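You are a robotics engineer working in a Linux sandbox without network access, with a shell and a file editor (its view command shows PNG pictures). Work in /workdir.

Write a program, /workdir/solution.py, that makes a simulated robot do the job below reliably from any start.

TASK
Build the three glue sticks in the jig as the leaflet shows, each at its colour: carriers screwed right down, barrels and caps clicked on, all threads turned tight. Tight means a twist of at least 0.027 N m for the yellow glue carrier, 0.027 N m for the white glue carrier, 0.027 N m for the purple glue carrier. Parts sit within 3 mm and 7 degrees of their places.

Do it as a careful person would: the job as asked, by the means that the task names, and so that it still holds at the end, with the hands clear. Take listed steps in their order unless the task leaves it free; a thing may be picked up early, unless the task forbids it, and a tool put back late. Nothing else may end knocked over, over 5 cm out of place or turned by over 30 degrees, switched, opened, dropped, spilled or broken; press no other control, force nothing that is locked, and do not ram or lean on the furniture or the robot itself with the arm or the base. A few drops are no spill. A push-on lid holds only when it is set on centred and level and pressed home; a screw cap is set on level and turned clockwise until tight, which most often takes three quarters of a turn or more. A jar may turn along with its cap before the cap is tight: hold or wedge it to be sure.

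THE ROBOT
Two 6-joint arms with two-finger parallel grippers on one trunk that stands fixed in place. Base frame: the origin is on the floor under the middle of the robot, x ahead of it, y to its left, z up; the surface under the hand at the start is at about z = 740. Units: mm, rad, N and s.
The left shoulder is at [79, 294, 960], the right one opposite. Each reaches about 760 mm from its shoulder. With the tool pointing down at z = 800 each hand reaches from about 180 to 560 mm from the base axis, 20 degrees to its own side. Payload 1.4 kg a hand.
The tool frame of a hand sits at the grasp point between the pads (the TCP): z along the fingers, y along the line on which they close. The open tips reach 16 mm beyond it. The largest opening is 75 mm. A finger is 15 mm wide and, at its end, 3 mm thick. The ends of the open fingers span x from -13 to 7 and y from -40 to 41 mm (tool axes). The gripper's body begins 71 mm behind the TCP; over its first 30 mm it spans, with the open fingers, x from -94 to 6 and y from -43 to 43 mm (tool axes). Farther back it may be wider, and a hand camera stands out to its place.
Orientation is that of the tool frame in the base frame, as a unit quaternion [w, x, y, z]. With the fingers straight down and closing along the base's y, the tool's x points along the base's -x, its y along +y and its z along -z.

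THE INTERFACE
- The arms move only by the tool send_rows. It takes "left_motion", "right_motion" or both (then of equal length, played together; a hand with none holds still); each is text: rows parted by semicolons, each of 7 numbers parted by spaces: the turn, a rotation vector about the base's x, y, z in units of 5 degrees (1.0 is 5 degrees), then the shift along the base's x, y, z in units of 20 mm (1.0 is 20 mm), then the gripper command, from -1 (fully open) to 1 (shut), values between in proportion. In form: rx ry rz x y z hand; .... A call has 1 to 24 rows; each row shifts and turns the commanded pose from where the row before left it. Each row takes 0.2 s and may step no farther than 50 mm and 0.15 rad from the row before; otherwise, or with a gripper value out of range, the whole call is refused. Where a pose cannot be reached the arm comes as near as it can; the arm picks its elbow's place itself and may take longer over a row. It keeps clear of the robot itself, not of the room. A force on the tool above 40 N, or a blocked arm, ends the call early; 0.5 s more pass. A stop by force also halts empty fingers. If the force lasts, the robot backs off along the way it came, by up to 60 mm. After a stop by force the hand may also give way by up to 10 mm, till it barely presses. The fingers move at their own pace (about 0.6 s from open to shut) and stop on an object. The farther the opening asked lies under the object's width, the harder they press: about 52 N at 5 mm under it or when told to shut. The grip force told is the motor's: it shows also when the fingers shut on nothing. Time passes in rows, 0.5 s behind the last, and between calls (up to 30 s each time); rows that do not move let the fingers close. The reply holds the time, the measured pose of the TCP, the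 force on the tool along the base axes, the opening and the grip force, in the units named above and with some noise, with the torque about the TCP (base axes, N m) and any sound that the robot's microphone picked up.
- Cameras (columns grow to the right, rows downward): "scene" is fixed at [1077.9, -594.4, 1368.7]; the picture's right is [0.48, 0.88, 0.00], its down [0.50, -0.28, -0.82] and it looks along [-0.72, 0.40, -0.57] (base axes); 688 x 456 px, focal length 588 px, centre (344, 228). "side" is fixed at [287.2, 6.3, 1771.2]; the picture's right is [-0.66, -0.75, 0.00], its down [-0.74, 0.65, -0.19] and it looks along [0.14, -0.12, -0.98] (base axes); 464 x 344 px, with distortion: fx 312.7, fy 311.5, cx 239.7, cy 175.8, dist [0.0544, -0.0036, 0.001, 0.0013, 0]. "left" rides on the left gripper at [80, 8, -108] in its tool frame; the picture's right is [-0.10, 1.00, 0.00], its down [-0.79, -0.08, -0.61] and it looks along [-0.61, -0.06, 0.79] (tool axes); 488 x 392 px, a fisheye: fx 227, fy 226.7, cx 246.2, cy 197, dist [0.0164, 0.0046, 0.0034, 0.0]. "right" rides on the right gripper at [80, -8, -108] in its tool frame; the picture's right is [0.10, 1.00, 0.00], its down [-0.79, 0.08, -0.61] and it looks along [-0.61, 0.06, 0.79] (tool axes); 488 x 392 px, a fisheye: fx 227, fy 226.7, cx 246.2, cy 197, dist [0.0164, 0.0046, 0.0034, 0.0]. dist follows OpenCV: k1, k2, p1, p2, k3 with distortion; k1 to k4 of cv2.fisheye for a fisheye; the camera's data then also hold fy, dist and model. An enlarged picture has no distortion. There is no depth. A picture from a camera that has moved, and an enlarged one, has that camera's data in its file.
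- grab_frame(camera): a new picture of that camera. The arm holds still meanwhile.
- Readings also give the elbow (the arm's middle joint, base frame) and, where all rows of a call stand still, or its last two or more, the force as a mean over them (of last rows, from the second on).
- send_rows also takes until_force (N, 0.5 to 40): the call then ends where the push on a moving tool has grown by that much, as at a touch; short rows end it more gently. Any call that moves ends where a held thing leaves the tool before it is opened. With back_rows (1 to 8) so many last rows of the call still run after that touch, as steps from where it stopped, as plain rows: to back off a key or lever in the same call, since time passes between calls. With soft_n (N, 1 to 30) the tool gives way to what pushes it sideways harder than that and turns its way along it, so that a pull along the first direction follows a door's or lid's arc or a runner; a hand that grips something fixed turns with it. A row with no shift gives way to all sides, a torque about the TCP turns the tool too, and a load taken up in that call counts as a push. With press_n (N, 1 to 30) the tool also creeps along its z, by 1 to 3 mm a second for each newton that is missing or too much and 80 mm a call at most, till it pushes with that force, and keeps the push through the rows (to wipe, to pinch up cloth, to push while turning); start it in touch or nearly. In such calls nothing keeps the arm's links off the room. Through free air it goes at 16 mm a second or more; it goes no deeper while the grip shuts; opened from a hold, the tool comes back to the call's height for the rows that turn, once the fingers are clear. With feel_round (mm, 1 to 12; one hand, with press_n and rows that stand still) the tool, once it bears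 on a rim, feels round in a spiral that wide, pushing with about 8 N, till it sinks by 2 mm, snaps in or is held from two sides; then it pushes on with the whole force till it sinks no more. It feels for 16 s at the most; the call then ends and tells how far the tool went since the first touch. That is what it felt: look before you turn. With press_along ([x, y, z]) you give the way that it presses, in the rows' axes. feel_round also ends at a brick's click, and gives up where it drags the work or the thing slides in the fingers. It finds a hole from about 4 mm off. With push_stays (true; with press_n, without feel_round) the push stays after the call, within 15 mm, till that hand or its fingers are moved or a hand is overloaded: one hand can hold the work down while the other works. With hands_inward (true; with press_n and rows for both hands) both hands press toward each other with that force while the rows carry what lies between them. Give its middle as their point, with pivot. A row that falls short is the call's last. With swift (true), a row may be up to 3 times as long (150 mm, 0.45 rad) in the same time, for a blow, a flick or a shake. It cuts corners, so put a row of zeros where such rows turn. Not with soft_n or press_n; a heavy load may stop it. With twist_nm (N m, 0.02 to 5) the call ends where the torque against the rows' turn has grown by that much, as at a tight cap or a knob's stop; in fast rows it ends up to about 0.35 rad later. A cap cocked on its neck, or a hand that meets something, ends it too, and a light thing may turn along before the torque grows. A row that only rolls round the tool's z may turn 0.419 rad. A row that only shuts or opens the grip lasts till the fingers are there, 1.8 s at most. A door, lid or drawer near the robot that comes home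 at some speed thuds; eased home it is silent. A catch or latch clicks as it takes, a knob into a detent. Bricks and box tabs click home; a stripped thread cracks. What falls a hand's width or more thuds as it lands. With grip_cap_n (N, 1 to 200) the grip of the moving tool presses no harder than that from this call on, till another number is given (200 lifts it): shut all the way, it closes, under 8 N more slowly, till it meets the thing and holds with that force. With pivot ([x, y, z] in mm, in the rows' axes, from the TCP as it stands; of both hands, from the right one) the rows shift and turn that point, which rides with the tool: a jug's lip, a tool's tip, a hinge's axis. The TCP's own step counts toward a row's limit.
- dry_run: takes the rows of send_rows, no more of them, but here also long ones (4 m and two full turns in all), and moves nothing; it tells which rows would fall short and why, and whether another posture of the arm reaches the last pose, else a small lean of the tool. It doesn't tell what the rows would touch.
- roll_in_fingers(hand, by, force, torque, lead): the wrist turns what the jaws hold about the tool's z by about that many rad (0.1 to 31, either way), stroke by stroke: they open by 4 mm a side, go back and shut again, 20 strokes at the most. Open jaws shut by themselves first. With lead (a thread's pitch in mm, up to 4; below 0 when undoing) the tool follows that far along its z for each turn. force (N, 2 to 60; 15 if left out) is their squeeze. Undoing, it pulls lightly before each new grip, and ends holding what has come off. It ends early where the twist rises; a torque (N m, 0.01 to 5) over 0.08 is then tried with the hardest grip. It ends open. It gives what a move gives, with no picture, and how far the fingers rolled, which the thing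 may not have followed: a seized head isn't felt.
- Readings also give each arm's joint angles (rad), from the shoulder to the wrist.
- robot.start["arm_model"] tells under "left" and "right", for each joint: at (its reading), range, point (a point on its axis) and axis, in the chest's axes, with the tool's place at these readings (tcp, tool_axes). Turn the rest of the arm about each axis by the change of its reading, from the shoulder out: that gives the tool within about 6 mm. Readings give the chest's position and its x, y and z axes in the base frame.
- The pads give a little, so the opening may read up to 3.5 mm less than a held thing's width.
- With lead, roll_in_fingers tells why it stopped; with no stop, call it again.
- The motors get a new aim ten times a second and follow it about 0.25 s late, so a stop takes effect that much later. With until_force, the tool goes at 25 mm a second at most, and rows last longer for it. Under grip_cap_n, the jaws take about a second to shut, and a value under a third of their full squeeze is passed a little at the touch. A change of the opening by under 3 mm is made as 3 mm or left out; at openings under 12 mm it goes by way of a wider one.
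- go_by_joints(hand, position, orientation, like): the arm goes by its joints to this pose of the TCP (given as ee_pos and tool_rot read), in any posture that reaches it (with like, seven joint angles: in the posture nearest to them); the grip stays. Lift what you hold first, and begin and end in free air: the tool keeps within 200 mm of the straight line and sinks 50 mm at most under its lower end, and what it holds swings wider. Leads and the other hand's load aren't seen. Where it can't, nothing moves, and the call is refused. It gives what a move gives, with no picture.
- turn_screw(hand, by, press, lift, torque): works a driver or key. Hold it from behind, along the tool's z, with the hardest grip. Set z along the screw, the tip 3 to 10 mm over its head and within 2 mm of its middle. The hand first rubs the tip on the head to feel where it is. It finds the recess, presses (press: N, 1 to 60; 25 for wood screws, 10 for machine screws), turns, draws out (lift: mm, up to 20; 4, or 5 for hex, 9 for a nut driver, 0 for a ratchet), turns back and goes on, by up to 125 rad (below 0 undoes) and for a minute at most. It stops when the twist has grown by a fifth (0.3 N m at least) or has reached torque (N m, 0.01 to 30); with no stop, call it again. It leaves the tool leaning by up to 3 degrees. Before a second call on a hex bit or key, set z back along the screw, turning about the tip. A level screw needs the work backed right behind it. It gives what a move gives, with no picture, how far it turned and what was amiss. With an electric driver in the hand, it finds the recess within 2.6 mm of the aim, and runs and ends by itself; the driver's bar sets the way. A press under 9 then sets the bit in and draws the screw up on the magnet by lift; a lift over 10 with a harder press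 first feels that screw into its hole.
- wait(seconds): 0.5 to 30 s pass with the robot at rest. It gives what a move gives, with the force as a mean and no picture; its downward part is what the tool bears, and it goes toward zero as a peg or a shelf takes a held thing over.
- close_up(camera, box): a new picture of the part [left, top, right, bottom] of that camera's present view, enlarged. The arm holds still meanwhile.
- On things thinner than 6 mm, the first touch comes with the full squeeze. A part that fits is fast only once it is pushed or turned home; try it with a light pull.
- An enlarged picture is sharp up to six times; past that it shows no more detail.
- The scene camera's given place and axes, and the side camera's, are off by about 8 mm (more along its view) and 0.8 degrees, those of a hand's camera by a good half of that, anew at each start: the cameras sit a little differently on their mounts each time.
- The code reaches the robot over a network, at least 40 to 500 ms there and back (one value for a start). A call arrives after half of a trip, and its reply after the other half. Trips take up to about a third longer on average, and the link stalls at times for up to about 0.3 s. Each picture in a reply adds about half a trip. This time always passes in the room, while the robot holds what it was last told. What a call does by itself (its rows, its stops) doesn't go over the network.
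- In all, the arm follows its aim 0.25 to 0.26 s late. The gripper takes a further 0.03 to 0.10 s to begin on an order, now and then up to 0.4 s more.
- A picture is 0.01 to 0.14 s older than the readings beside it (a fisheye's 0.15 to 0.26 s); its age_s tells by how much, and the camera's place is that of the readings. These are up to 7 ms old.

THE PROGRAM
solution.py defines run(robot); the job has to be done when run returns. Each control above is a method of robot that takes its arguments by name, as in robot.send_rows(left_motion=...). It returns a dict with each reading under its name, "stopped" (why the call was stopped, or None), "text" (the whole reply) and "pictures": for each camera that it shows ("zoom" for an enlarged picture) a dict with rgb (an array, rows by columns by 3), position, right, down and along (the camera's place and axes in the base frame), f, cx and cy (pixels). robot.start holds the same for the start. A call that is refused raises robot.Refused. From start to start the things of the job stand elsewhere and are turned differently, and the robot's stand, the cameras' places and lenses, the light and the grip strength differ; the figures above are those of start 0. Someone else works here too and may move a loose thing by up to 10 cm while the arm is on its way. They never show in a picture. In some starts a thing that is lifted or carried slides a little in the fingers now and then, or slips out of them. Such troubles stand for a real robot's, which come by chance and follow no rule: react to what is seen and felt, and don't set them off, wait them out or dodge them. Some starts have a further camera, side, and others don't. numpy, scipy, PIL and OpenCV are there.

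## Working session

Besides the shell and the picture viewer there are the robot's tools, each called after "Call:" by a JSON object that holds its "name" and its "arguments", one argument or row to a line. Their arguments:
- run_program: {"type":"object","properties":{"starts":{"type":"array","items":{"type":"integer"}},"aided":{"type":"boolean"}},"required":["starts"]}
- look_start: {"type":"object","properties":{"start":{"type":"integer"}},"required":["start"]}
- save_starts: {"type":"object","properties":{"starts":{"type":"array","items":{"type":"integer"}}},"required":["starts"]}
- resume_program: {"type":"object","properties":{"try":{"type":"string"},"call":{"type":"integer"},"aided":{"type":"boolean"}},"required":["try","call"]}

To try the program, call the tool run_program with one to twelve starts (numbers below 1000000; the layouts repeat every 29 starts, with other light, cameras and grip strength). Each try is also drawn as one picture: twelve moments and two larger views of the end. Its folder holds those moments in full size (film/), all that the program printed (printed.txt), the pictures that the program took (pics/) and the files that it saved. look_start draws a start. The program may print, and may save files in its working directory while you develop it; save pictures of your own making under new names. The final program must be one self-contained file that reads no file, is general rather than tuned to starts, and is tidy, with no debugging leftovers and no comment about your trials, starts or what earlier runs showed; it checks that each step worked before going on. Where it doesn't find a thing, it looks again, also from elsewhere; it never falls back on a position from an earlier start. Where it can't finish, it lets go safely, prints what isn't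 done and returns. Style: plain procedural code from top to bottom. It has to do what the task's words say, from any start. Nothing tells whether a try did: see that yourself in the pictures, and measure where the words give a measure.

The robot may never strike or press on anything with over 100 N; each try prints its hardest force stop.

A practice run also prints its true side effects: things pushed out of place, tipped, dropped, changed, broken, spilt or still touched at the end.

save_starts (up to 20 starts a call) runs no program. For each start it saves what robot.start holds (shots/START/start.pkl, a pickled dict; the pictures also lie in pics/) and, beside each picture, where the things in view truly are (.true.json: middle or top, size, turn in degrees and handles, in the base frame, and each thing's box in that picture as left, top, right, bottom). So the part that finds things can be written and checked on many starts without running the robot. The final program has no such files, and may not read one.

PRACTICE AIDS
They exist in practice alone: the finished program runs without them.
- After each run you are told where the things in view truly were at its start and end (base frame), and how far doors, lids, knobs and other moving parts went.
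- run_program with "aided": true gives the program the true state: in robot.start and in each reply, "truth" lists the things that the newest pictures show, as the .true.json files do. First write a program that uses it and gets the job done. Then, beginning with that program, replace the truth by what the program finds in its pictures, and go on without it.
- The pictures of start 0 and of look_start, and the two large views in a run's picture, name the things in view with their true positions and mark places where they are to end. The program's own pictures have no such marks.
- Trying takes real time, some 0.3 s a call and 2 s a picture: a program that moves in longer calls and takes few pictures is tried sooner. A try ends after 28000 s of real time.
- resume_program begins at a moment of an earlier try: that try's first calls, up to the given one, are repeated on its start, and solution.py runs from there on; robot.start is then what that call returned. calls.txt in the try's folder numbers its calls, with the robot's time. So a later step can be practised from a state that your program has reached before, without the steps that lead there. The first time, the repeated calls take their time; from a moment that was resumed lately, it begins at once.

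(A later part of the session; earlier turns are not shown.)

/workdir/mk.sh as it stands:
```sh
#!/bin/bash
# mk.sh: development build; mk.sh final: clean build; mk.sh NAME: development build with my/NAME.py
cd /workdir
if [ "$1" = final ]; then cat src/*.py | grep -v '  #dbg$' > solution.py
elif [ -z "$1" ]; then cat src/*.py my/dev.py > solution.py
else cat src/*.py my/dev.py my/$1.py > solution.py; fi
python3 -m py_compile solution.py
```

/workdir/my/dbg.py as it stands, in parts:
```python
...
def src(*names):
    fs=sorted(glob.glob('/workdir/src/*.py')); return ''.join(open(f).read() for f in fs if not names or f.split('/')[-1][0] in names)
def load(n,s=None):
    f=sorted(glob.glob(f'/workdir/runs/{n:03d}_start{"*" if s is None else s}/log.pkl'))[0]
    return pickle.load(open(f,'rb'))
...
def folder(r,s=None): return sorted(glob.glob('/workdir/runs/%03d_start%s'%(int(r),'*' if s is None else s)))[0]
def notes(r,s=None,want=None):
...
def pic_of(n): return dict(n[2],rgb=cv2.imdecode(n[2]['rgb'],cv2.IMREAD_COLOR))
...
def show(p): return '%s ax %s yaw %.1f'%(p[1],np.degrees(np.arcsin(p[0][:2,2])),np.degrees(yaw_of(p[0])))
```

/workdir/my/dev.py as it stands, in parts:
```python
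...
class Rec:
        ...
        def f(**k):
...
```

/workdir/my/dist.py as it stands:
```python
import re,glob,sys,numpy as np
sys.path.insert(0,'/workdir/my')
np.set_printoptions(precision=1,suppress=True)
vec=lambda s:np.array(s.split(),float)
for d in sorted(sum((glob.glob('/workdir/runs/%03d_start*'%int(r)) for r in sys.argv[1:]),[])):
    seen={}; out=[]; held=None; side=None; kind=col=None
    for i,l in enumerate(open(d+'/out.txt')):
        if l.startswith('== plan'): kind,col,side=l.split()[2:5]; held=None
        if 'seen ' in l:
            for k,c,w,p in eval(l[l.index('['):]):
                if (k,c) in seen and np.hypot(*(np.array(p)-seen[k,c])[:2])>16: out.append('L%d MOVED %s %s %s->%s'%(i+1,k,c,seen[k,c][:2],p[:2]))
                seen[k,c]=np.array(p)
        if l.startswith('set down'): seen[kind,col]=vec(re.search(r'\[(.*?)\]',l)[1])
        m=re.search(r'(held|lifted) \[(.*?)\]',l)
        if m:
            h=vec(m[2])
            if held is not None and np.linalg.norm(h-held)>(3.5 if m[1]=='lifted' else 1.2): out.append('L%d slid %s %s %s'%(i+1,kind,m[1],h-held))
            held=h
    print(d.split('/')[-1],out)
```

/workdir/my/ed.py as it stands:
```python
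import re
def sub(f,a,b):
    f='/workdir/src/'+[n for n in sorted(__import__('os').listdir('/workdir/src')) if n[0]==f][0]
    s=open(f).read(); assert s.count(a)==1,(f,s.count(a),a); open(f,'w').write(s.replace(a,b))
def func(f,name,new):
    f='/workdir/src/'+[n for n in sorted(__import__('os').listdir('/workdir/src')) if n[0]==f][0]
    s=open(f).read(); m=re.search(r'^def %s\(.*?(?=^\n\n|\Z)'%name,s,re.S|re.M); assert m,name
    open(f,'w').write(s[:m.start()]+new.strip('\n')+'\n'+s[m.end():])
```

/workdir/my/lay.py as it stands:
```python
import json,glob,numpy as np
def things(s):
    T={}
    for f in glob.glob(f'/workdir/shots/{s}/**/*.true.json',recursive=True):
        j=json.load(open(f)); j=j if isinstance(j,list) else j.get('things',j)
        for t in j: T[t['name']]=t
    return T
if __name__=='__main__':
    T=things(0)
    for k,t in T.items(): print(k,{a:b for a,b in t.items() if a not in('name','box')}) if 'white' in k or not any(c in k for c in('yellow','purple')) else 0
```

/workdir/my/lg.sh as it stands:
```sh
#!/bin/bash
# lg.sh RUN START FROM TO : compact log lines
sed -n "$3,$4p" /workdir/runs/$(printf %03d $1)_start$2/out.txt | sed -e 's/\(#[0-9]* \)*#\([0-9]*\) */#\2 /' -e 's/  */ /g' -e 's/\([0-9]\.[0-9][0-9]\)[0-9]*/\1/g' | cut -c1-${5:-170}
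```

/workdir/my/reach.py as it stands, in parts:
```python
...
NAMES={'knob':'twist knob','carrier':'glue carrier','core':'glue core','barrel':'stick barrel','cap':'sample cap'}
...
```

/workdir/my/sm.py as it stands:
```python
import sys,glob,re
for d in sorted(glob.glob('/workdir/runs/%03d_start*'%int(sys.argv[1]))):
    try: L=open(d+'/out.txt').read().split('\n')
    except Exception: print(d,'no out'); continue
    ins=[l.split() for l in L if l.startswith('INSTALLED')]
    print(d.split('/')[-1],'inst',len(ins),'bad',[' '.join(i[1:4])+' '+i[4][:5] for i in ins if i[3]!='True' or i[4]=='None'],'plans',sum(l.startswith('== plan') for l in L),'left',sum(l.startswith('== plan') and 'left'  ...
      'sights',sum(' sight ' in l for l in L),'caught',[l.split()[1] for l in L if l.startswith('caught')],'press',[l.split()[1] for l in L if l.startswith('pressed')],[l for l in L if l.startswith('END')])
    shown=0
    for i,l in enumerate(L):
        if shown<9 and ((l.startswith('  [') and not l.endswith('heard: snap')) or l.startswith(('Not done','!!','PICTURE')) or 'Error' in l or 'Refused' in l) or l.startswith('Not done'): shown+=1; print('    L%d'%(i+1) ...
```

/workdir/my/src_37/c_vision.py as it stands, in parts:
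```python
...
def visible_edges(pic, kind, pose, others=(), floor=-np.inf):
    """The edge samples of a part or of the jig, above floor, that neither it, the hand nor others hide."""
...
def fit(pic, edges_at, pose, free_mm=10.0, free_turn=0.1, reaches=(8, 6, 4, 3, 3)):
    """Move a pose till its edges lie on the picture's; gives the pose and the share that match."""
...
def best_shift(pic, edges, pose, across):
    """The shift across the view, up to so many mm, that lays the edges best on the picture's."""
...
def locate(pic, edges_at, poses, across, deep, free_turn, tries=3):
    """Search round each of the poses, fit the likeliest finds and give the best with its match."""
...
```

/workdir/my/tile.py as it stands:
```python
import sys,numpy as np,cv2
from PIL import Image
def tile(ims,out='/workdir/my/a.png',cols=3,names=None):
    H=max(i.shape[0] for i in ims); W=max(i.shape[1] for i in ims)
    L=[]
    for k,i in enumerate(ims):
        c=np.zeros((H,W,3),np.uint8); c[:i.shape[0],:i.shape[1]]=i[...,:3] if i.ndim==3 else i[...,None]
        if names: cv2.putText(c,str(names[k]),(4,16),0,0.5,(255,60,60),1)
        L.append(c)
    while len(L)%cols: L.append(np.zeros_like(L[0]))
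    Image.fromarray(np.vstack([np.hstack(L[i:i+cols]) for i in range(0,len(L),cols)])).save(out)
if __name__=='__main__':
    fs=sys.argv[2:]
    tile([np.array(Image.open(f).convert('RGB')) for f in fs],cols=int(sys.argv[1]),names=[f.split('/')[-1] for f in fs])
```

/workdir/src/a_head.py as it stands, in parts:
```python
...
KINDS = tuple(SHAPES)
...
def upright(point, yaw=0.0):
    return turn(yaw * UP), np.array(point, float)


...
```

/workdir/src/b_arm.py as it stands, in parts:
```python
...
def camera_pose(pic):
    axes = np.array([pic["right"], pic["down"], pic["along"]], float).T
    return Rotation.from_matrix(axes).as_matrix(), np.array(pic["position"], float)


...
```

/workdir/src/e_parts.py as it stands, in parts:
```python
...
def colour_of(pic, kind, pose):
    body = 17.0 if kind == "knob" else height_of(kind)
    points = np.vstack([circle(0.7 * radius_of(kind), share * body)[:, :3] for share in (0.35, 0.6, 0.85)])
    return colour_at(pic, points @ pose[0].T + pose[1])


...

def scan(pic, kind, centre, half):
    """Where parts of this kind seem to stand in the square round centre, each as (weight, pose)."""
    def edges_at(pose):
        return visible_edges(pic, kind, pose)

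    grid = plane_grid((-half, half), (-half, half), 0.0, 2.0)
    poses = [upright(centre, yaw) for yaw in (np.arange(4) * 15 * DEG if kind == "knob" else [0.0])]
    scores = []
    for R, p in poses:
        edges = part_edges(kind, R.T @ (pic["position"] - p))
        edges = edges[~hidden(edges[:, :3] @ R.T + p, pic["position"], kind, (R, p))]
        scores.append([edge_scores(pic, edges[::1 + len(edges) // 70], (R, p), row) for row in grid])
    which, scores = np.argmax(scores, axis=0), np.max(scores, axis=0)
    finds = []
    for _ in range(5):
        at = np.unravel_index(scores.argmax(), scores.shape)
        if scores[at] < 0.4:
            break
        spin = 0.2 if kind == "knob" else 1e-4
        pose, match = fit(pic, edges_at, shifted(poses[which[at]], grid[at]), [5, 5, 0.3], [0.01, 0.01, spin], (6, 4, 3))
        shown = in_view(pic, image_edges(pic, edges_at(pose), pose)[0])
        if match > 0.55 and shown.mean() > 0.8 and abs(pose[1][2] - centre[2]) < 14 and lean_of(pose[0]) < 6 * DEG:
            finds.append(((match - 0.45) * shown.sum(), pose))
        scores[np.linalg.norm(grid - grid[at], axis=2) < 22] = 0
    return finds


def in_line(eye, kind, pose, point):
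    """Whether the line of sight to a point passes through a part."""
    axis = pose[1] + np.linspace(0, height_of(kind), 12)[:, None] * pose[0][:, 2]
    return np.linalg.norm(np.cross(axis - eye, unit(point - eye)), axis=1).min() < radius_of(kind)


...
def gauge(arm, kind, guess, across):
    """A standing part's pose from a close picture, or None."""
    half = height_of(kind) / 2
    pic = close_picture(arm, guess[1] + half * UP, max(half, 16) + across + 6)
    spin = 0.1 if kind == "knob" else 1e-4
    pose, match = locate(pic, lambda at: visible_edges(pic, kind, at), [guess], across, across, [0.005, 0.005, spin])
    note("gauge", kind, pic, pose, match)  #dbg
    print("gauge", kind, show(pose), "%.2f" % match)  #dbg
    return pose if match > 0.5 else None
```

Call:
{"name": "run_program", "arguments": {
  "starts": [14,101,72,43]
}}

```text
start 14: the program ran to its end; ended at 2067 s after 1253 calls; force stops 0; side effects: none; picture: runs/038_start14/film.png
truly, at the start (base frame, mm): yellow twist knob middle [541.0, 173.0, 774.0], turned -109.0 degrees; yellow glue core middle [591.0, 76.0, 778.0], turned -109.0 degrees; white twist knob middle [516.0, 103.0, 774.0], turned -109.0 degrees; white glue core middle [641.0, 217.0, 778.0], turned -109.0 degrees; purple twist knob middle [566.0, 244.0, 774.0], turned -109.0 degrees; purple glue core middle [616.0, 147.0, 778.0], turned -109.0 degrees; yellow glue carrier middle [440.0, 129.0, 750.0], turned -109.0 degrees; yellow stick barrel middle [578.0, -401.0, 786.0], turned -80.0 degrees; yellow sample cap middle [479.0, -496.0, 758.0], turned -80.0 degrees; white glue carrier middle [465.0, 200.0, 750.0], turned -109.0 degrees; white stick barrel middle [564.0, -328.0, 786.0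], turned -80.0 degrees; white sample cap middle [451.0, -348.0, 758.0], turned -80.0 degrees; purple glue carrier middle [490.0, 271.0, 750.0], turned -109.0 degrees; purple stick barrel middle [592.0, -475.0, 786.0], turned -80.0 degrees; purple sample cap middle [465.0, -422.0, 758.0], turned -80.0 degrees; kitting tray middle [541.0, 173.0, 745.0], turned -109.0 degrees
truly, at the end (base frame, mm): yellow twist knob middle [570.0, -21.0, 782.0], turned -150.0 degrees; yellow glue core middle [570.0, -20.0, 818.0], turned -129.0 degrees; white twist knob middle [570.0, -100.0, 782.0], turned -150.0 degrees; white glue core middle [569.0, -100.0, 818.0], turned -145.0 degrees; purple twist knob middle [570.0, -180.0, 783.0], turned -150.0 degrees; purple glue core middle [570.0, -181.0, 818.0], turned -152.0 degrees; yellow glue carrier middle [570.0, -21.0, 778.0], turned 44.0 degrees; yellow stick barrel middle [570.0, -21.0, 808.0], turned -37.0 degrees; yellow sample cap middle [570.0, -21.0, 851.0], turned -25.0 degrees; white glue carrier middle [570.0, -100.0, 778.0], turned 33.0 degrees; white stick barrel middle [569.0, -100.0, 808.0], turned -54.0 degrees; white sample cap middle [569.0, -100.0, 851.0], turned -49.0 degrees; purple glue carrier middle [570.0, -180.0, 778.0], turned 16.0 degrees; purple stick barrel middle [570.0, -180.0, 808.0], turned -45.0 degrees; purple sample cap middle [570.0, -180.0, 851.0], turned -45.0 degrees; kitting tray middle [519.0, -412.0, 745.0], turned -80.0 degrees

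start 101: the program ran to its end; ended at 2084 s after 1227 calls; force stops 0; side effects: none; picture: runs/038_start101/film.png
truly, at the start (base frame, mm): yellow twist knob middle [541.0, 173.0, 774.0], turned -109.0 degrees; yellow glue core middle [591.0, 76.0, 778.0], turned -109.0 degrees; white twist knob middle [516.0, 103.0, 774.0], turned -109.0 degrees; white glue core middle [641.0, 217.0, 778.0], turned -109.0 degrees; purple twist knob middle [566.0, 244.0, 774.0], turned -109.0 degrees; purple glue core middle [616.0, 147.0, 778.0], turned -109.0 degrees; yellow glue carrier middle [440.0, 129.0, 750.0], turned -109.0 degrees; yellow stick barrel middle [578.0, -401.0, 786.0], turned -80.0 degrees; yellow sample cap middle [479.0, -496.0, 758.0], turned -80.0 degrees; white glue carrier middle [465.0, 200.0, 750.0], turned -109.0 degrees; white stick barrel middle [564.0, -328.0, 786.0], turned -80.0 degrees; white sample cap middle [451.0, -348.0, 758.0], turned -80.0 degrees; purple glue carrier middle [490.0, 271.0, 750.0], turned -109.0 degrees; purple stick barrel middle [592.0, -475.0, 786.0], turned -80.0 degrees; purple sample cap middle [465.0, -422.0, 758.0], turned -80.0 degrees; kitting tray middle [519.0, -412.0, 745.0], turned -80.0 degrees
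truly, at the end (base frame, mm): yellow twist knob middle [570.0, -20.0, 783.0], turned -150.0 degrees; yellow glue core middle [570.0, -20.0, 818.0], turned -136.0 degrees; white twist knob middle [570.0, -100.0, 783.0], turned -151.0 degrees; white glue core middle [570.0, -101.0, 818.0], turned -152.0 degrees; purple twist knob middle [570.0, -180.0, 783.0], turned -150.0 degrees; purple glue core middle [569.0, -181.0, 818.0], turned -158.0 degrees; yellow glue carrier middle [570.0, -20.0, 778.0], turned 49.0 degrees; yellow stick barrel middle [569.0, -20.0, 808.0], turned -37.0 degrees; yellow sample cap middle [569.0, -20.0, 851.0], turned -26.0 degrees; white glue carrier middle [570.0, -100.0, 778.0], turned 32.0 degrees; white stick barrel middle [570.0, -100.0, 808.0], turned -53.0 degrees; white sample cap middle [570.0, -101.0, 851.0], turned -49.0 degrees; purple glue carrier middle [570.0, -180.0, 778.0], turned 14.0 degrees; purple stick barrel middle [570.0, -180.0, 808.0], turned -46.0 degrees; purple sample cap middle [570.0, -180.0, 851.0], turned -47.0 degrees; kitting tray middle [519.0, -412.0, 745.0], turned -80.0 degrees

start 72: the program ran to its end; ended at 2385 s after 1299 calls; force stops 0; side effects: none; picture: runs/038_start72/film.png
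truly, at the start (base frame, mm): yellow twist knob middle [541.0, 173.0, 774.0], turned -109.0 degrees; yellow glue core middle [591.0, 76.0, 778.0], turned -109.0 degrees; white twist knob middle [516.0, 103.0, 774.0], turned -109.0 degrees; white glue core middle [641.0, 217.0, 778.0], turned -109.0 degrees; purple twist knob middle [566.0, 244.0, 774.0], turned -109.0 degrees; purple glue core middle [616.0, 147.0, 778.0], turned -109.0 degrees; yellow glue carrier middle [440.0, 129.0, 750.0], turned -109.0 degrees; yellow stick barrel middle [578.0, -401.0, 786.0], turned -80.0 degrees; yellow sample cap middle [479.0, -496.0, 758.0], turned -80.0 degrees; white glue carrier middle [465.0, 200.0, 750.0], turned -109.0 degrees; white stick barrel middle [564.0, -328.0, 786.0], turned -80.0 degrees; white sample cap middle [451.0, -348.0, 758.0], turned -80.0 degrees; purple glue carrier middle [490.0, 271.0, 750.0], turned -109.0 degrees; purple stick barrel middle [592.0, -475.0, 786.0], turned -80.0 degrees; purple sample cap middle [465.0, -422.0, 758.0], turned -80.0 degrees; kitting tray middle [541.0, 173.0, 745.0], turned -109.0 degrees
truly, at the end (base frame, mm): yellow twist knob middle [570.0, -20.0, 782.0], turned -151.0 degrees; yellow glue core middle [571.0, -20.0, 818.0], turned -138.0 degrees; white twist knob middle [570.0, -100.0, 783.0], turned -150.0 degrees; white glue core middle [570.0, -100.0, 818.0], turned -164.0 degrees; purple twist knob middle [570.0, -181.0, 783.0], turned -150.0 degrees; purple glue core middle [570.0, -181.0, 818.0], turned -163.0 degrees; yellow glue carrier middle [570.0, -20.0, 778.0], turned 49.0 degrees; yellow stick barrel middle [570.0, -20.0, 808.0], turned -39.0 degrees; yellow sample cap middle [570.0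, -20.0, 850.0], turned -23.0 degrees; white glue carrier middle [570.0, -100.0, 778.0], turned 32.0 degrees; white stick barrel middle [570.0, -100.0, 808.0], turned -53.0 degrees; white sample cap middle [570.0, -100.0, 851.0], turned -49.0 degrees; purple glue carrier middle [570.0, -181.0, 778.0], turned 7.0 degrees; purple stick barrel middle [570.0, -181.0, 808.0], turned -45.0 degrees; purple sample cap middle [570.0, -181.0, 851.0], turned -48.0 degrees; kitting tray middle [519.0, -412.0, 745.0], turned -80.0 degrees

start 43: the program ran to its end; ended at 2063 s after 1236 calls; force stops 0; side effects: none; picture: runs/038_start43/film.png
truly, at the start (base frame, mm): yellow twist knob middle [541.0, 173.0, 774.0], turned -109.0 degrees; yellow glue core middle [591.0, 76.0, 778.0], turned -109.0 degrees; white twist knob middle [516.0, 103.0, 774.0], turned -109.0 degrees; white glue core middle [641.0, 217.0, 778.0], turned -109.0 degrees; purple twist knob middle [566.0, 244.0, 774.0], turned -109.0 degrees; purple glue core middle [616.0, 147.0, 778.0], turned -109.0 degrees; yellow glue carrier middle [440.0, 129.0, 750.0], turned -109.0 degrees; yellow stick barrel middle [578.0, -401.0, 786.0], turned -80.0 degrees; yellow sample cap middle [479.0, -496.0, 758.0], turned -80.0 degrees; white glue carrier middle [465.0, 200.0, 750.0], turned -109.0 degrees; white stick barrel middle [564.0, -328.0, 786.0], turned -80.0 degrees; white sample cap middle [451.0, -348.0, 758.0], turned -80.0 degrees; purple glue carrier middle [490.0, 271.0, 750.0], turned -109.0 degrees; purple stick barrel middle [592.0, -475.0, 786.0], turned -80.0 degrees; purple sample cap middle [465.0, -422.0, 758.0], turned -80.0 degrees; kitting tray middle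 [541.0, 173.0, 745.0], turned -109.0 degrees
truly, at the end (base frame, mm): yellow twist knob middle [570.0, -20.0, 783.0], turned -150.0 degrees; yellow glue core middle [570.0, -21.0, 818.0], turned -130.0 degrees; white twist knob middle [570.0, -100.0, 782.0], turned -152.0 degrees; white glue core middle [569.0, -100.0, 818.0], turned -156.0 degrees; purple twist knob middle [570.0, -180.0, 782.0], turned -150.0 degrees; purple glue core middle [569.0, -180.0, 818.0], turned -151.0 degrees; yellow glue carrier middle [570.0, -20.0, 778.0], turned 49.0 degrees; yellow stick barrel middle [570.0, -20.0, 808.0], turned -38.0 degrees; yellow sample cap middle [570.0, -20.0, 851.0], turned -24.0 degrees; white glue carrier middle [570.0, -100.0, 778.0], turned 31.0 degrees; white stick barrel middle [570.0, -100.0, 808.0], turned -55.0 degrees; white sample cap middle [569.0, -100.0, 851.0], turned -51.0 degrees; purple glue carrier middle [570.0, -180.0, 778.0], turned 15.0 degrees; purple stick barrel middle [570.0, -180.0, 808.0], turned -45.0 degrees; purple sample cap middle [569.0, -180.0, 850.0], turned -46.0 degrees; kitting tray middle [519.0, -412.0, 745.0], turned -80.0 degrees
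```

```bash
cd /workdir && python3 my/sm.py 38 && python3 my/dist.py 38 | cut -c1-900
```

```text
038_start101 inst 15 bad [] plans 24 left 7 sights 174 caught [] press ['21', '18', '24', '15', '24', '18'] ['END real 1756 cpu 108 sim 2084 calls 1227']
    L424 !! not gripped
    L506 !! gone ('cap', 'yellow')
038_start14 inst 15 bad [] plans 22 left 7 sights 192 caught [] press ['24', '15', '24', '18', '24', '15'] ['END real 1710 cpu 108 sim 2067 calls 1253']
038_start43 inst 15 bad [] plans 22 left 7 sights 184 caught [] press ['21', '15', '24', '21', '21', '21'] ['END real 1726 cpu 116 sim 2063 calls 1236']
038_start72 inst 15 bad [] plans 23 left 7 sights 183 caught [] press ['21', '21', '21', '15', '15', '24'] ['END real 1917 cpu 121 sim 2385 calls 1299']
    L248 !! not gripped
038_start101 ['L66 slid knob held [-0.8  0.1  1.1]', 'L379 slid barrel held [ 0.4 -0.2 -1.3]']
038_start14 ['L315 slid core held [ 1.1 -0.1 -0.9]']
038_start43 ['L294 slid core lifted [-3.6  0.1 -2.6]']
038_start72 ['L249 MOVED carrier purple [450. -56.]->[395.0, -58.0]', 'L465 slid barrel lifted [-3.5 -0.2 -1.8]', 'L468 slid barrel held [ 0.6  0.  -1.4]', 'L469 slid barrel held [-0.5  0.   1.5]', 'L471 slid barrel held [ 0.5 -0.1 -1.4]']
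```

```bash
cd /workdir && bash my/lg.sh 38 101 418 432 220; echo; bash my/lg.sh 38 101 500 514 260; echo; bash my/lg.sh 38 72 236 256 220
```

```text
INSTALLED barrel yellow True 13.57
CHECKPOINT barrel_purple call 991
== plan barrel purple right [ 20. -19.78 13.03] [ 556.34 -184.97 767.59] t 1764.4
#466 seen right [('barrel', 'purple', 76, [579.0, -488.0, 744.0])]
#467 gauge barrel [ 583.49 -491.18 753.24] ax [-0.46 1. ] yaw -0.0 0.86
#468 gauge barrel [ 582.98 -491.64 744.24] ax [-0.53 1.26] yaw -0.0 0.48
!! not gripped
#477 seen right [('barrel', 'purple', 33, [579.0, -487.0, 744.0]), ('cap', 'purple', 43, [449.0, -433.0, 744.0]), ('cap', 'yellow', 33, [463.0, -508.0, 744.0])]
== plan barrel purple right [ 20. -19.83 13.03] [ 556.34 -184.97 767.59] t 1780.5
#478 seen right [('barrel', 'purple', 63, [579.0, -489.0, 744.0])]
#479 gauge barrel [ 577.4 -489.26 747.5 ] ax [0.47 0.77] yaw 0.0 0.83
#480 gauge barrel [ 575.36 -488.53 746.55] ax [0.64 0.66] yaw 0.0 0.78
gripped barrel purple held [ 8.34 -0. 37.21] ax [-20.11 0.05] yaw 19.6 y -0.13 opening 29.8
#481 lifted [10.28 -0.22 39.04] ax [-19.94 0.61] yaw 16.4 0.79
#482 lifted [10.32 -0.29 38.95] ax [-19.9 0.65] yaw 16.1 0.80

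pressed 24 22.8 snap
#582 free cap [ 0.69 0.34 82.89] lean [ 0.15 -0.12] m 0.98 0.84
INSTALLED cap purple True 82.89
CHECKPOINT cap_yellow call 1155
== plan cap yellow right [ 30. -27.16 28.75] [555.74 -27.89 835.95] t 1984.4
#583 seen right []
!! gone ('cap', 'yellow')
#592 seen right [('cap', 'yellow', 46, [461.0, -508.0, 744.0])]
== plan cap yellow right [ 30. -27.45 28.75] [555.74 -27.89 835.95] t 1992.4
#593 seen right [('cap', 'yellow', 23, [463.0, -510.0, 744.0])]
#594 gauge cap [ 461.93 -508.73 746.25] ax [0.31 0.85] yaw -0.0 0.87
#595 gauge cap [ 462.46 -507.84 746.23] ax [0.26 0.99] yaw -0.0 0.92
gripped cap yellow held [ 8. 0. 25.66] ax [-29.63 0.1 ] yaw 27.4 y 0.31 opening 32.1
#596 lifted [ 7.2 -0.23 25.22] ax [-29.54 0.64] yaw 25.3 0.97
#597 lifted [ 7.87 -0. 25.1 ] ax [-28.92 0.1 ] yaw 27.4 0.94

== plan carrier purple left [ 20. -4.56 -42.41] [450.29 -56.34 743.92] t 1094.1
#232 seen left [('carrier', 'purple', 48, [474.0, 268.0, 744.0])]
#233 gauge carrier [472.95 268.44 744.14] ax [-0.02 -0.11] yaw 0.0 0.79
#234 gauge carrier [473.04 268.3 743.59] ax [ 0. -0.12] yaw -0.0 0.72
gripped carrier purple held [ 3.34 -0. 19.36] ax [-20.03 -0.01] yaw 4.6 y -0.88 opening 23.2
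#235 lifted [ 2.53 -0.02 19.4 ] ax [-20.51 -0.11] yaw 5.2 0.92
moving [-0.76 -0.53 0.43]
#236 lifted [ 2.45 -0.08 19.7 ] ax [-20.76 -0.05] yaw 4.9 0.83
set down [452.89 -57.08 740.63] goal [450.29 -56.34 743.92] steps 5 force 1.6 [-3.3 2.5 0.8]
== plan carrier purple right [15. 31.71 12.92] [ 555.69 -186.17 773.4 ] t 1147.5
#237 seen right [('carrier', 'purple', 43, [450.0, -56.0, 744.0])]
#238 gauge carrier [459.39 -51.05 740.39] ax [-0.06 -0.13] yaw 0.0 0.11
!! not gripped
#247 seen right [('carrier', 'purple', 47, [395.0, -58.0, 744.0]), ('core', 'yellow', 78, [578.0, 73.0, 744.0])]
== plan carrier purple right [15. 35.83 12.92] [ 555.69 -186.17 773.4 ] t 1169.6
#248 seen right [('carrier', 'purple', 44, [393.0, -56.0, 744.0])]
#249 gauge carrier [393.83 -55.97 740.64] ax [-0.04 -0.15] yaw 0.0 0.81
#250 gauge carrier [393.86 -55.48 740.09] ax [-0.06 -0.22] yaw 0.0 0.74
gripped carrier purple held [ 3.07 -0. 20.25] ax [-14.74 -0. ] yaw -35.8 y -0.39 opening 23.6
#251 lifted [ 1.96 0.02 19.71] ax [-14.6 -0.01] yaw -35.7 0.82
#252 lifted [ 1.83 0.13 19.83] ax [-14.59 0.18] yaw -37.2 0.79
```

```bash
cd /workdir && cat my/vn.py my/dbg.py && cd my && python3 vn.py 38 101 583,593,466,467,468,478
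```

```text
from dbg import *
import os
N=notes(sys.argv[1],sys.argv[2])
sel=[int(a) for a in sys.argv[3].split(',')] if len(sys.argv)>3 else range(len(N))[-6:]
ims=[];names=[]
for i in sel:
    n=N[i]; pic=pic_of(n)
    im=pic['rgb'].copy() if n[3] is None or n[0]=='scan' or os.environ.get('RAW') else draw(pic,visible_edges(pic,n[1],n[3]),n[3])
    ims.append(flip(im)); names.append('%d %s %s %.2f'%(i,n[0],n[1],n[4]))
tile(ims,names=names,cols=min(len(ims),3 if len(ims)!=4 else 2)); print(len(N))
import sys,pickle,glob,time
sys.path.insert(0,'/workdir/my')
from tile import tile
import numpy as np, cv2
np.set_printoptions(precision=2,suppress=True,linewidth=200)
def src(*names):
    fs=sorted(glob.glob('/workdir/src/*.py')); return ''.join(open(f).read() for f in fs if not names or f.split('/')[-1][0] in names)
def load(n,s=None):
    f=sorted(glob.glob(f'/workdir/runs/{n:03d}_start{"*" if s is None else s}/log.pkl'))[0]
    return pickle.load(open(f,'rb'))
def pics(L,kind='zoom'):
    out=[]; last=None
    for i,(n,k,r) in enumerate(L):
        if 'left_ee_pos' in r: last=r
        for c,p in r.get('pictures',{}).items():
            if kind is None or c==kind: out.append(dict(p,i=i,cam=k.get('camera',c),last=last,truth=r.get('truth')))
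    return out
exec(src())
def draw(pic,edges,pose,im=None,col=(255,0,0)):
    im=pic['rgb'].copy() if im is None else im
    if len(edges)==0: return im
    uv,n=image_edges(pic,edges,pose)
    for u in uv: cv2.circle(im,(int(np.clip(u[0]-0.5,-999,999)*16),int(np.clip(u[1]-0.5,-999,999)*16)),14,col,-1,cv2.LINE_AA,4)
    return im
def flip(im): return np.ascontiguousarray(im[::-1,::-1])
def folder(r,s=None): return sorted(glob.glob('/workdir/runs/%03d_start%s'%(int(r),'*' if s is None else s)))[0]
def notes(r,s=None,want=None):
    out=[]; last=None
    with open(folder(r,s)+'/notes.pkl','rb') as f:
        while True:
            try: n=pickle.load(f)
            except Exception: break
            if n[2]['rgb'] is None: n[2]['rgb']=last
            last=n[2]['rgb']; out.append(n)
    return out
def pic_of(n): return dict(n[2],rgb=cv2.imdecode(n[2]['rgb'],cv2.IMREAD_COLOR))
def note(*a): pass
def show(p): return '%s ax %s yaw %.1f'%(p[1],np.degrees(np.arcsin(p[0][:2,2])),np.degrees(yaw_of(p[0])))
636
```

View /workdir/my/a.png

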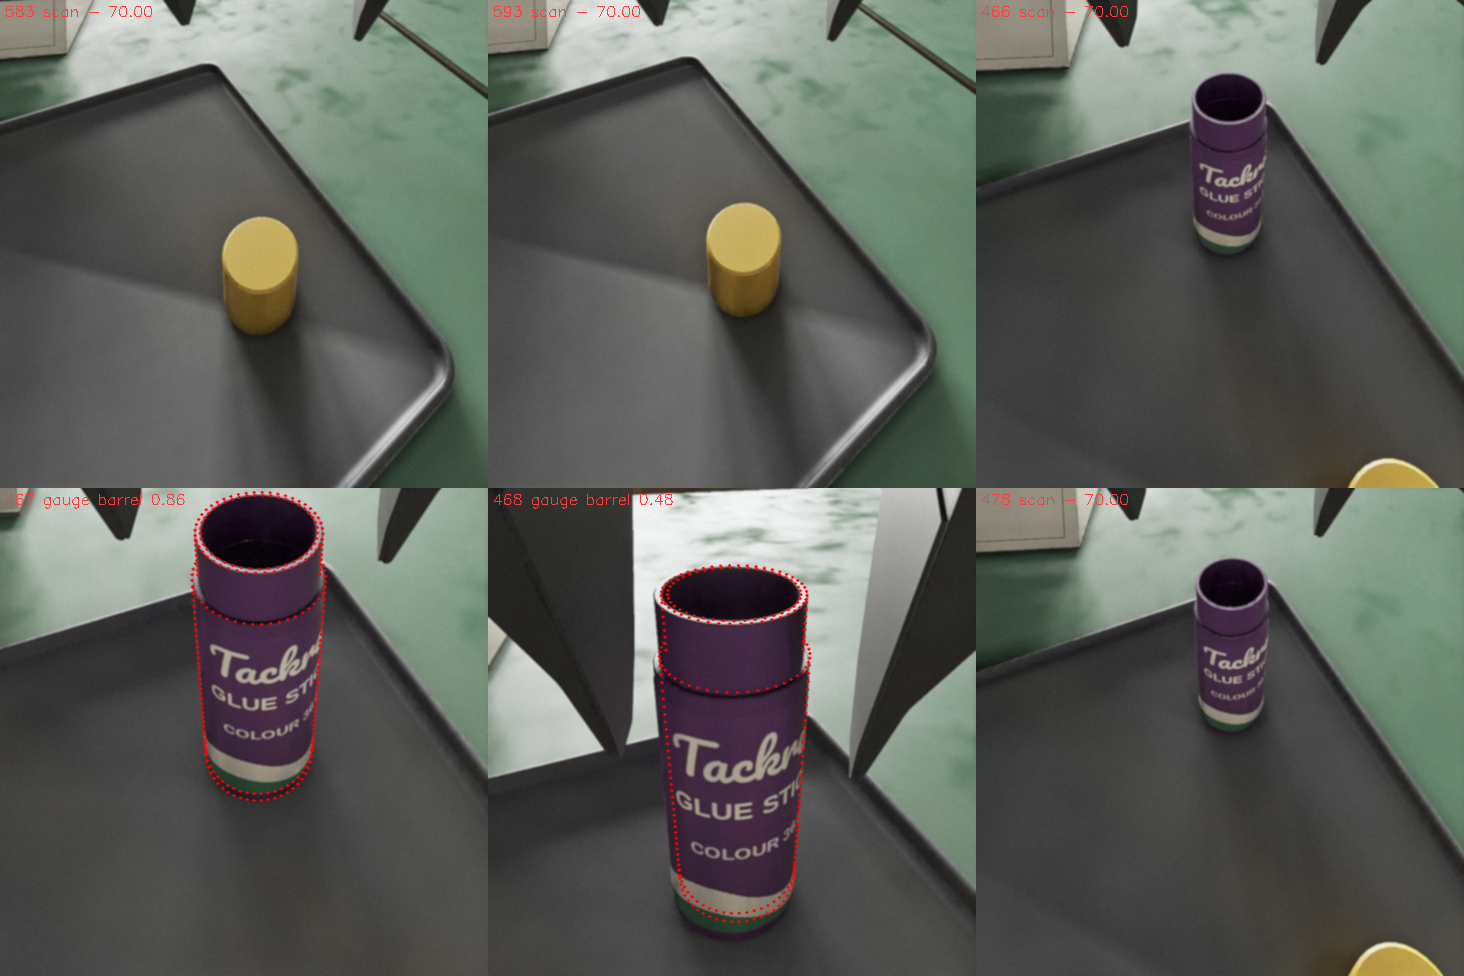

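```bash
cd /workdir/my && cat > t3.py <<'EOF'
from dbg import *
N=notes(38,101)
for i,kind in ((583,'cap'),(593,'cap'),(466,'barrel'),(478,'barrel')):
    n=N[i]; pic=pic_of(n); centre=n[3]
    print(i,pic['f'],pic['rgb'].shape,np.linalg.norm(pic['position']-centre),[(round(w),show(p)) for w,p in scan(pic,kind,centre,70)])
    ed=lambda p: visible_edges(pic,kind,p)
    g=upright(centre)
    for zf,lf in ((0.3,0.01),(1,0.01),(2,0.01),(10,0.01),(0.3,0.03),(2,0.03)):
        s,p0=best_shift(pic,ed(g),g,8)
        p0=(p0[0],p0[1]+(p0[1]-pic['position'])*(744-p0[1][2])/(p0[1][2]-pic['position'][2]))
        p,m=fit(pic,ed,p0,[5,5,zf],[lf,lf,1e-4],(6,4,3))
        print('   ',zf,lf,'%.2f'%s,show(p),'%.2f'%m)
for i in (467,468,479,480):
    n=N[i]; pic=pic_of(n)
    ed=lambda p: visible_edges(pic,'barrel',p)
    for d in (5,9,14):
        p,m=locate(pic,ed,[n[3]],d,d,[0.005,0.005,1e-4]); print(i,d,show(p),'%.2f'%m)
    p,m=locate(pic,ed,[n[3]],9,14,[0.02,0.02,1e-4]); print(i,'loose',show(p),'%.2f'%m)
EOF
python3 t3.py
```

```text
583 396.3 (488, 488, 3) 239.5225980890615 []
    0.3 0.01 0.96 [ 463.68 -508.46  744.06] ax [0.32 0.39] yaw 0.0 0.63
    1 0.01 0.96 [ 462.64 -507.99  746.62] ax [-0.02  0.59] yaw 0.0 0.83
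    2 0.01 0.96 [ 462.19 -507.82  747.5 ] ax [-0.05  0.61] yaw 0.0 0.85
    10 0.01 0.96 [ 462.01 -507.75  747.87] ax [-0.08  0.6 ] yaw 0.0 0.86
    0.3 0.03 0.96 [ 463.59 -508.61  744.07] ax [0.52 0.81] yaw 0.0 0.63
    2 0.03 0.96 [ 462.2  -507.92  747.48] ax [-0.04  0.89] yaw 0.0 0.86
593 400.4 (488, 488, 3) 239.25081254871176 [(23, '[ 463.36 -510.47  744.05] ax [0.45 0.43] yaw 0.0')]
    0.3 0.01 0.97 [ 464.67 -510.64  743.99] ax [ 0.36 -0.45] yaw 0.0 0.52
    1 0.01 0.97 [ 462.17 -509.82  747.  ] ax [-0.08  0.63] yaw -0.0 0.83
    2 0.01 0.97 [ 461.49 -509.58  748.21] ax [-0.07  0.65] yaw 0.0 0.86
    10 0.01 0.97 [ 461.26 -509.48  748.61] ax [-0.09  0.63] yaw 0.0 0.88
    0.3 0.03 0.97 [ 463.93 -510.94  744.05] ax [2.01 0.29] yaw -0.0 0.57
    2 0.03 0.97 [ 461.55 -509.7   748.14] ax [-0.09  0.98] yaw 0.0 0.86
466 467.8 (488, 488, 3) 253.78079893153873 [(76, '[ 579.15 -487.59  744.1 ] ax [-0.24  0.81] yaw 0.0')]
    0.3 0.01 0.89 [ 579.22 -487.46  743.96] ax [-0.14 -0.21] yaw -0.0 0.60
    1 0.01 0.89 [ 579.66 -487.57  743.13] ax [ 0.03 -0.16] yaw 0.0 0.62
    2 0.01 0.89 [ 580.11 -487.72  742.26] ax [ 0.24 -0.16] yaw 0.0 0.63
    10 0.01 0.89 [ 580.31 -487.78  741.87] ax [ 0.35 -0.17] yaw 0.0 0.62
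    0.3 0.03 0.89 [ 579.25 -487.42  743.96] ax [-0.19 -0.23] yaw -0.0 0.60
    2 0.03 0.89 [ 580.19 -487.74  742.03] ax [ 0.38 -0.2 ] yaw 0.0 0.63
478 436.3 (488, 488, 3) 249.11739499760782 [(63, '[ 578.87 -488.63  744.11] ax [-0.28  0.61] yaw 0.0')]
    0.3 0.01 0.92 [ 578.87 -488.61  744.14] ax [-0.26  0.73] yaw 0.0 0.77
    1 0.01 0.92 [ 578.49 -488.54  744.84] ax [-0.4   0.76] yaw 0.0 0.79
    2 0.01 0.92 [ 578.37 -488.51  745.07] ax [-0.45  0.76] yaw 0.0 0.79
    10 0.01 0.92 [ 578.3  -488.48  745.18] ax [-0.47  0.75] yaw 0.0 0.80
    0.3 0.03 0.92 [ 578.88 -488.68  744.16] ax [-0.28  0.8 ] yaw 0.0 0.78
    2 0.03 0.92 [ 578.34 -488.59  745.2 ] ax [-0.52  0.85] yaw 0.0 0.78
467 5 [ 583.48 -491.2   753.28] ax [-0.49  1.03] yaw -0.0 0.85
467 9 [ 583.48 -491.2   753.28] ax [-0.49  1.03] yaw -0.0 0.85
467 14 [ 583.48 -491.2   753.28] ax [-0.49  1.03] yaw -0.0 0.85
467 loose [ 583.48 -491.2   753.29] ax [-0.5   1.03] yaw -0.0 0.85
468 5 [ 578.65 -489.5   746.2 ] ax [-0.94  1.04] yaw -0.0 0.66
468 9 [ 576.14 -489.07  746.7 ] ax [0.33 0.77] yaw 0.0 0.83
468 14 [ 576.14 -489.09  746.75] ax [0.08 0.84] yaw 0.0 0.76
468 loose [ 576.12 -489.04  746.6 ] ax [0.52 0.71] yaw 0.0 0.82
479 5 [ 577.4  -489.31  747.36] ax [0.59 0.8 ] yaw 0.0 0.83
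479 9 [ 577.4  -489.31  747.36] ax [0.59 0.8 ] yaw 0.0 0.83
479 14 [ 577.4  -489.31  747.36] ax [0.59 0.8 ] yaw 0.0 0.83
479 loose [ 577.4  -489.31  747.33] ax [0.61 0.8 ] yaw 0.0 0.83
480 5 [ 575.35 -488.52  746.52] ax [0.7  0.65] yaw 0.0 0.80
480 9 [ 575.35 -488.52  746.52] ax [0.7  0.65] yaw 0.0 0.80
480 14 [ 575.35 -488.52  746.52] ax [0.7  0.65] yaw 0.0 0.80
480 loose [ 575.43 -488.57  746.24] ax [1.02 0.61] yaw 0.0 0.85
```

```bash
cd /workdir/my && cat reach.py | head -30; cat > t4.py <<'EOF'
from reach import *
import dbg,sys,inspect
code=dbg.src('e'); code=code[code.index('def scan('):code.index('def in_line')]
S={}
for zf in (0.3,1.5):
    g=dict(vars(dbg)); exec(code.replace('[5, 5, 0.3]','[5, 5, %s]'%zf),g); S[zf]=g['scan']
def first_notes(r,s,k):
    out=[]
    with open(folder(r,s)+'/notes.pkl','rb') as f:
        while len(out)<k: out.append(pickle.load(f))
    return out
for r,s in eval(sys.argv[1]):
    T=things(s%29); N=[n for n in first_notes(r,s,18) if n[0]=='scan']
    for zf,sc in S.items():
        best={}; false=[]
        for n in N:
            pic=pic_of(n)
            for k in KINDS:
                for w,p in sc(pic,k,n[3],n[4]):
                    c=colour_of(pic,k,p)
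                    if c is None: continue
                    t=np.array(T[c+' '+NAMES[k]]['centre'])
                    if np.hypot(*(t-p[1])[:2])<32: best[k,c]=max(best.get((k,c),0),w)
                    else: false.append((k,c,int(w),int(min(np.hypot(*(np.array(t['centre'])-p[1])[:2]) for t in T.values()))))
        print(s,zf,len(best),{k:int(min([w for (kk,c),w in best.items() if kk==k] or [0])) for k in KINDS},'false far',[f for f in false if f[3]>32],'near',len([f for f in false if f[3]<=32]),flush=True)
EOF
(python3 t4.py "[(38,101),(37,22),(37,23),(37,24),(37,26)]" > /tmp/a.txt &  python3 t4.py "[(37,27),(37,35),(37,36),(37,39),(37,44)]" > /tmp/b.txt; wait); cat /tmp/a.txt /tmp/b.txt | cut -c1-330
```

```text
from dbg import *
from lay import things
class Rb: pass
def setup(s):
    r=Rb(); r.start=pickle.load(open(f'/workdir/shots/{s}/start.pkl','rb')); return r,make_arm(r,'right'),make_arm(r,'left')
NAMES={'knob':'twist knob','carrier':'glue carrier','core':'glue core','barrel':'stick barrel','cap':'sample cap'}
if __name__=='__main__':
  for s in range(29):
    r,R,L=setup(s); T=things(s); jig=blue_plate(r.start['pictures']['scene'])
    out='%2d jig %s sock %s'%(s,jig[:2],[int(distance(R,jig+[0,y,0])) for y in(80,0,-80)])
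    for k in NAMES:
        out+=' %s %s'%(k[:3],sorted(int(distance(R,np.array(T[c+' '+NAMES[k]]['centre']))) for c in COLOURS))
    print(out,R.points[0],L.points[0][:2],'side' in r.start['pictures'])
101 0.3 15 {'knob': 53, 'carrier': 45, 'core': 67, 'barrel': 47, 'cap': 56} false far [('cap', 'purple', 30, 40)] near 9
101 1.5 15 {'knob': 55, 'carrier': 45, 'core': 67, 'barrel': 46, 'cap': 52} false far [('cap', 'purple', 32, 41)] near 11
22 0.3 15 {'knob': 43, 'carrier': 46, 'core': 72, 'barrel': 116, 'cap': 52} false far [('cap', 'purple', 41, 53), ('cap', 'yellow', 41, 43), ('cap', 'yellow', 30, 42), ('cap', 'white', 42, 36), ('cap', 'purple', 45, 52)] near 2
22 1.5 15 {'knob': 42, 'carrier': 46, 'core': 72, 'barrel': 114, 'cap': 46} false far [('cap', 'purple', 41, 53), ('cap', 'yellow', 42, 43), ('cap', 'yellow', 32, 42), ('cap', 'white', 43, 35), ('cap', 'purple', 38, 53)] near 2
23 0.3 15 {'knob': 56, 'carrier': 46, 'core': 73, 'barrel': 85, 'cap': 65} false far [('cap', 'purple', 37, 58), ('cap', 'yellow', 29, 52), ('carrier', 'white', 19, 68), ('cap', 'yellow', 36, 52), ('cap', 'white', 48, 51)] near 13
23 1.5 15 {'knob': 57, 'carrier': 46, 'core': 73, 'barrel': 81, 'cap': 59} false far [('cap', 'purple', 37, 58), ('cap', 'yellow', 25, 53), ('carrier', 'white', 19, 68), ('cap', 'yellow', 31, 53), ('cap', 'white', 48, 50)] near 13
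24 0.3 15 {'knob': 48, 'carrier': 46, 'core': 71, 'barrel': 82, 'cap': 52} false far [('cap', 'yellow', 31, 41), ('cap', 'yellow', 37, 39)] near 1
24 1.5 15 {'knob': 49, 'carrier': 46, 'core': 70, 'barrel': 83, 'cap': 47} false far [('cap', 'yellow', 32, 39), ('cap', 'purple', 16, 47), ('cap', 'yellow', 31, 41), ('cap', 'white', 16, 38)] near 2
26 0.3 15 {'knob': 41, 'carrier': 45, 'core': 70, 'barrel': 101, 'cap': 50} false far [('cap', 'purple', 34, 54), ('cap', 'yellow', 17, 42), ('cap', 'white', 25, 33), ('cap', 'white', 17, 33)] near 7
26 1.5 15 {'knob': 40, 'carrier': 45, 'core': 70, 'barrel': 102, 'cap': 48} false far [('cap', 'purple', 38, 54), ('cap', 'yellow', 18, 42), ('cap', 'white', 25, 34), ('cap', 'white', 20, 33)] near 7
27 0.3 15 {'knob': 30, 'carrier': 44, 'core': 72, 'barrel': 88, 'cap': 52} false far [('cap', 'purple', 20, 45), ('cap', 'yellow', 19, 40), ('cap', 'purple', 28, 46), ('cap', 'yellow', 18, 40)] near 2
27 1.5 15 {'knob': 31, 'carrier': 44, 'core': 72, 'barrel': 87, 'cap': 50} false far [('cap', 'purple', 24, 45), ('cap', 'yellow', 23, 39), ('cap', 'purple', 37, 45), ('cap', 'yellow', 24, 39), ('cap', 'yellow', 17, 40)] near 2
35 0.3 15 {'knob': 53, 'carrier': 47, 'core': 74, 'barrel': 103, 'cap': 43} false far [('carrier', 'yellow', 18, 45), ('cap', 'purple', 23, 41), ('carrier', 'yellow', 15, 46), ('carrier', 'white', 10, 38), ('carrier', 'purple', 18, 60), ('cap', 'purple', 44, 41), ('cap', 'yellow', 22, 33)] near 21
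35 1.5 15 {'knob': 54, 'carrier': 47, 'core': 75, 'barrel': 95, 'cap': 44} false far [('carrier', 'yellow', 18, 45), ('cap', 'purple', 31, 40), ('carrier', 'yellow', 15, 46), ('carrier', 'white', 9, 38), ('carrier', 'purple', 17, 60), ('cap', 'purple', 44, 42), ('cap', 'yellow', 25, 34)] near 20
36 0.3 15 {'knob': 22, 'carrier': 46, 'core': 73, 'barrel': 106, 'cap': 62} false far [('cap', 'purple', 39, 54), ('cap', 'yellow', 24, 37), ('carrier', 'purple', 10, 75), ('cap', 'yellow', 41, 53), ('cap', 'yellow', 41, 53), ('cap', 'white', 48, 54)] near 7
36 1.5 15 {'knob': 25, 'carrier': 46, 'core': 73, 'barrel': 106, 'cap': 61} false far [('cap', 'purple', 38, 54), ('cap', 'yellow', 26, 37), ('carrier', 'purple', 13, 75), ('cap', 'yellow', 42, 52), ('cap', 'yellow', 44, 52), ('cap', 'white', 49, 54)] near 7
39 0.3 15 {'knob': 37, 'carrier': 47, 'core': 70, 'barrel': 114, 'cap': 58} false far [('cap', 'purple', 34, 39), ('carrier', 'purple', 19, 78), ('cap', 'purple', 34, 55), ('carrier', 'yellow', 17, 67), ('cap', 'yellow', 39, 47), ('cap', 'white', 16, 42), ('cap', 'white', 21, 42)] near 5
39 1.5 15 {'knob': 36, 'carrier': 47, 'core': 69, 'barrel': 114, 'cap': 57} false far [('cap', 'purple', 36, 39), ('carrier', 'purple', 20, 78), ('cap', 'purple', 35, 56), ('carrier', 'yellow', 18, 67), ('cap', 'yellow', 42, 48), ('cap', 'white', 22, 41)] near 6
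44 0.3 15 {'knob': 43, 'carrier': 48, 'core': 74, 'barrel': 101, 'cap': 46} false far [('cap', 'purple', 32, 37), ('carrier', 'yellow', 12, 42)] near 6
44 1.5 15 {'knob': 45, 'carrier': 47, 'core': 75, 'barrel': 101, 'cap': 46} false far [('cap', 'purple', 32, 37), ('carrier', 'yellow', 13, 42)] near 7
```

```bash
cd /workdir && cat > my/x.py <<'EOF'
import sys; sys.path.insert(0,'/workdir/my')
from ed import *
sub('e','[5, 5, 0.3]','[5, 5, 1]')
sub('e','[guess], across, across, [0.005, 0.005, spin])','[guess], across, 10, [0.008, 0.008, spin], 4)')
EOF
python3 my/x.py && ./mk.sh
```

```text
(no output)
```

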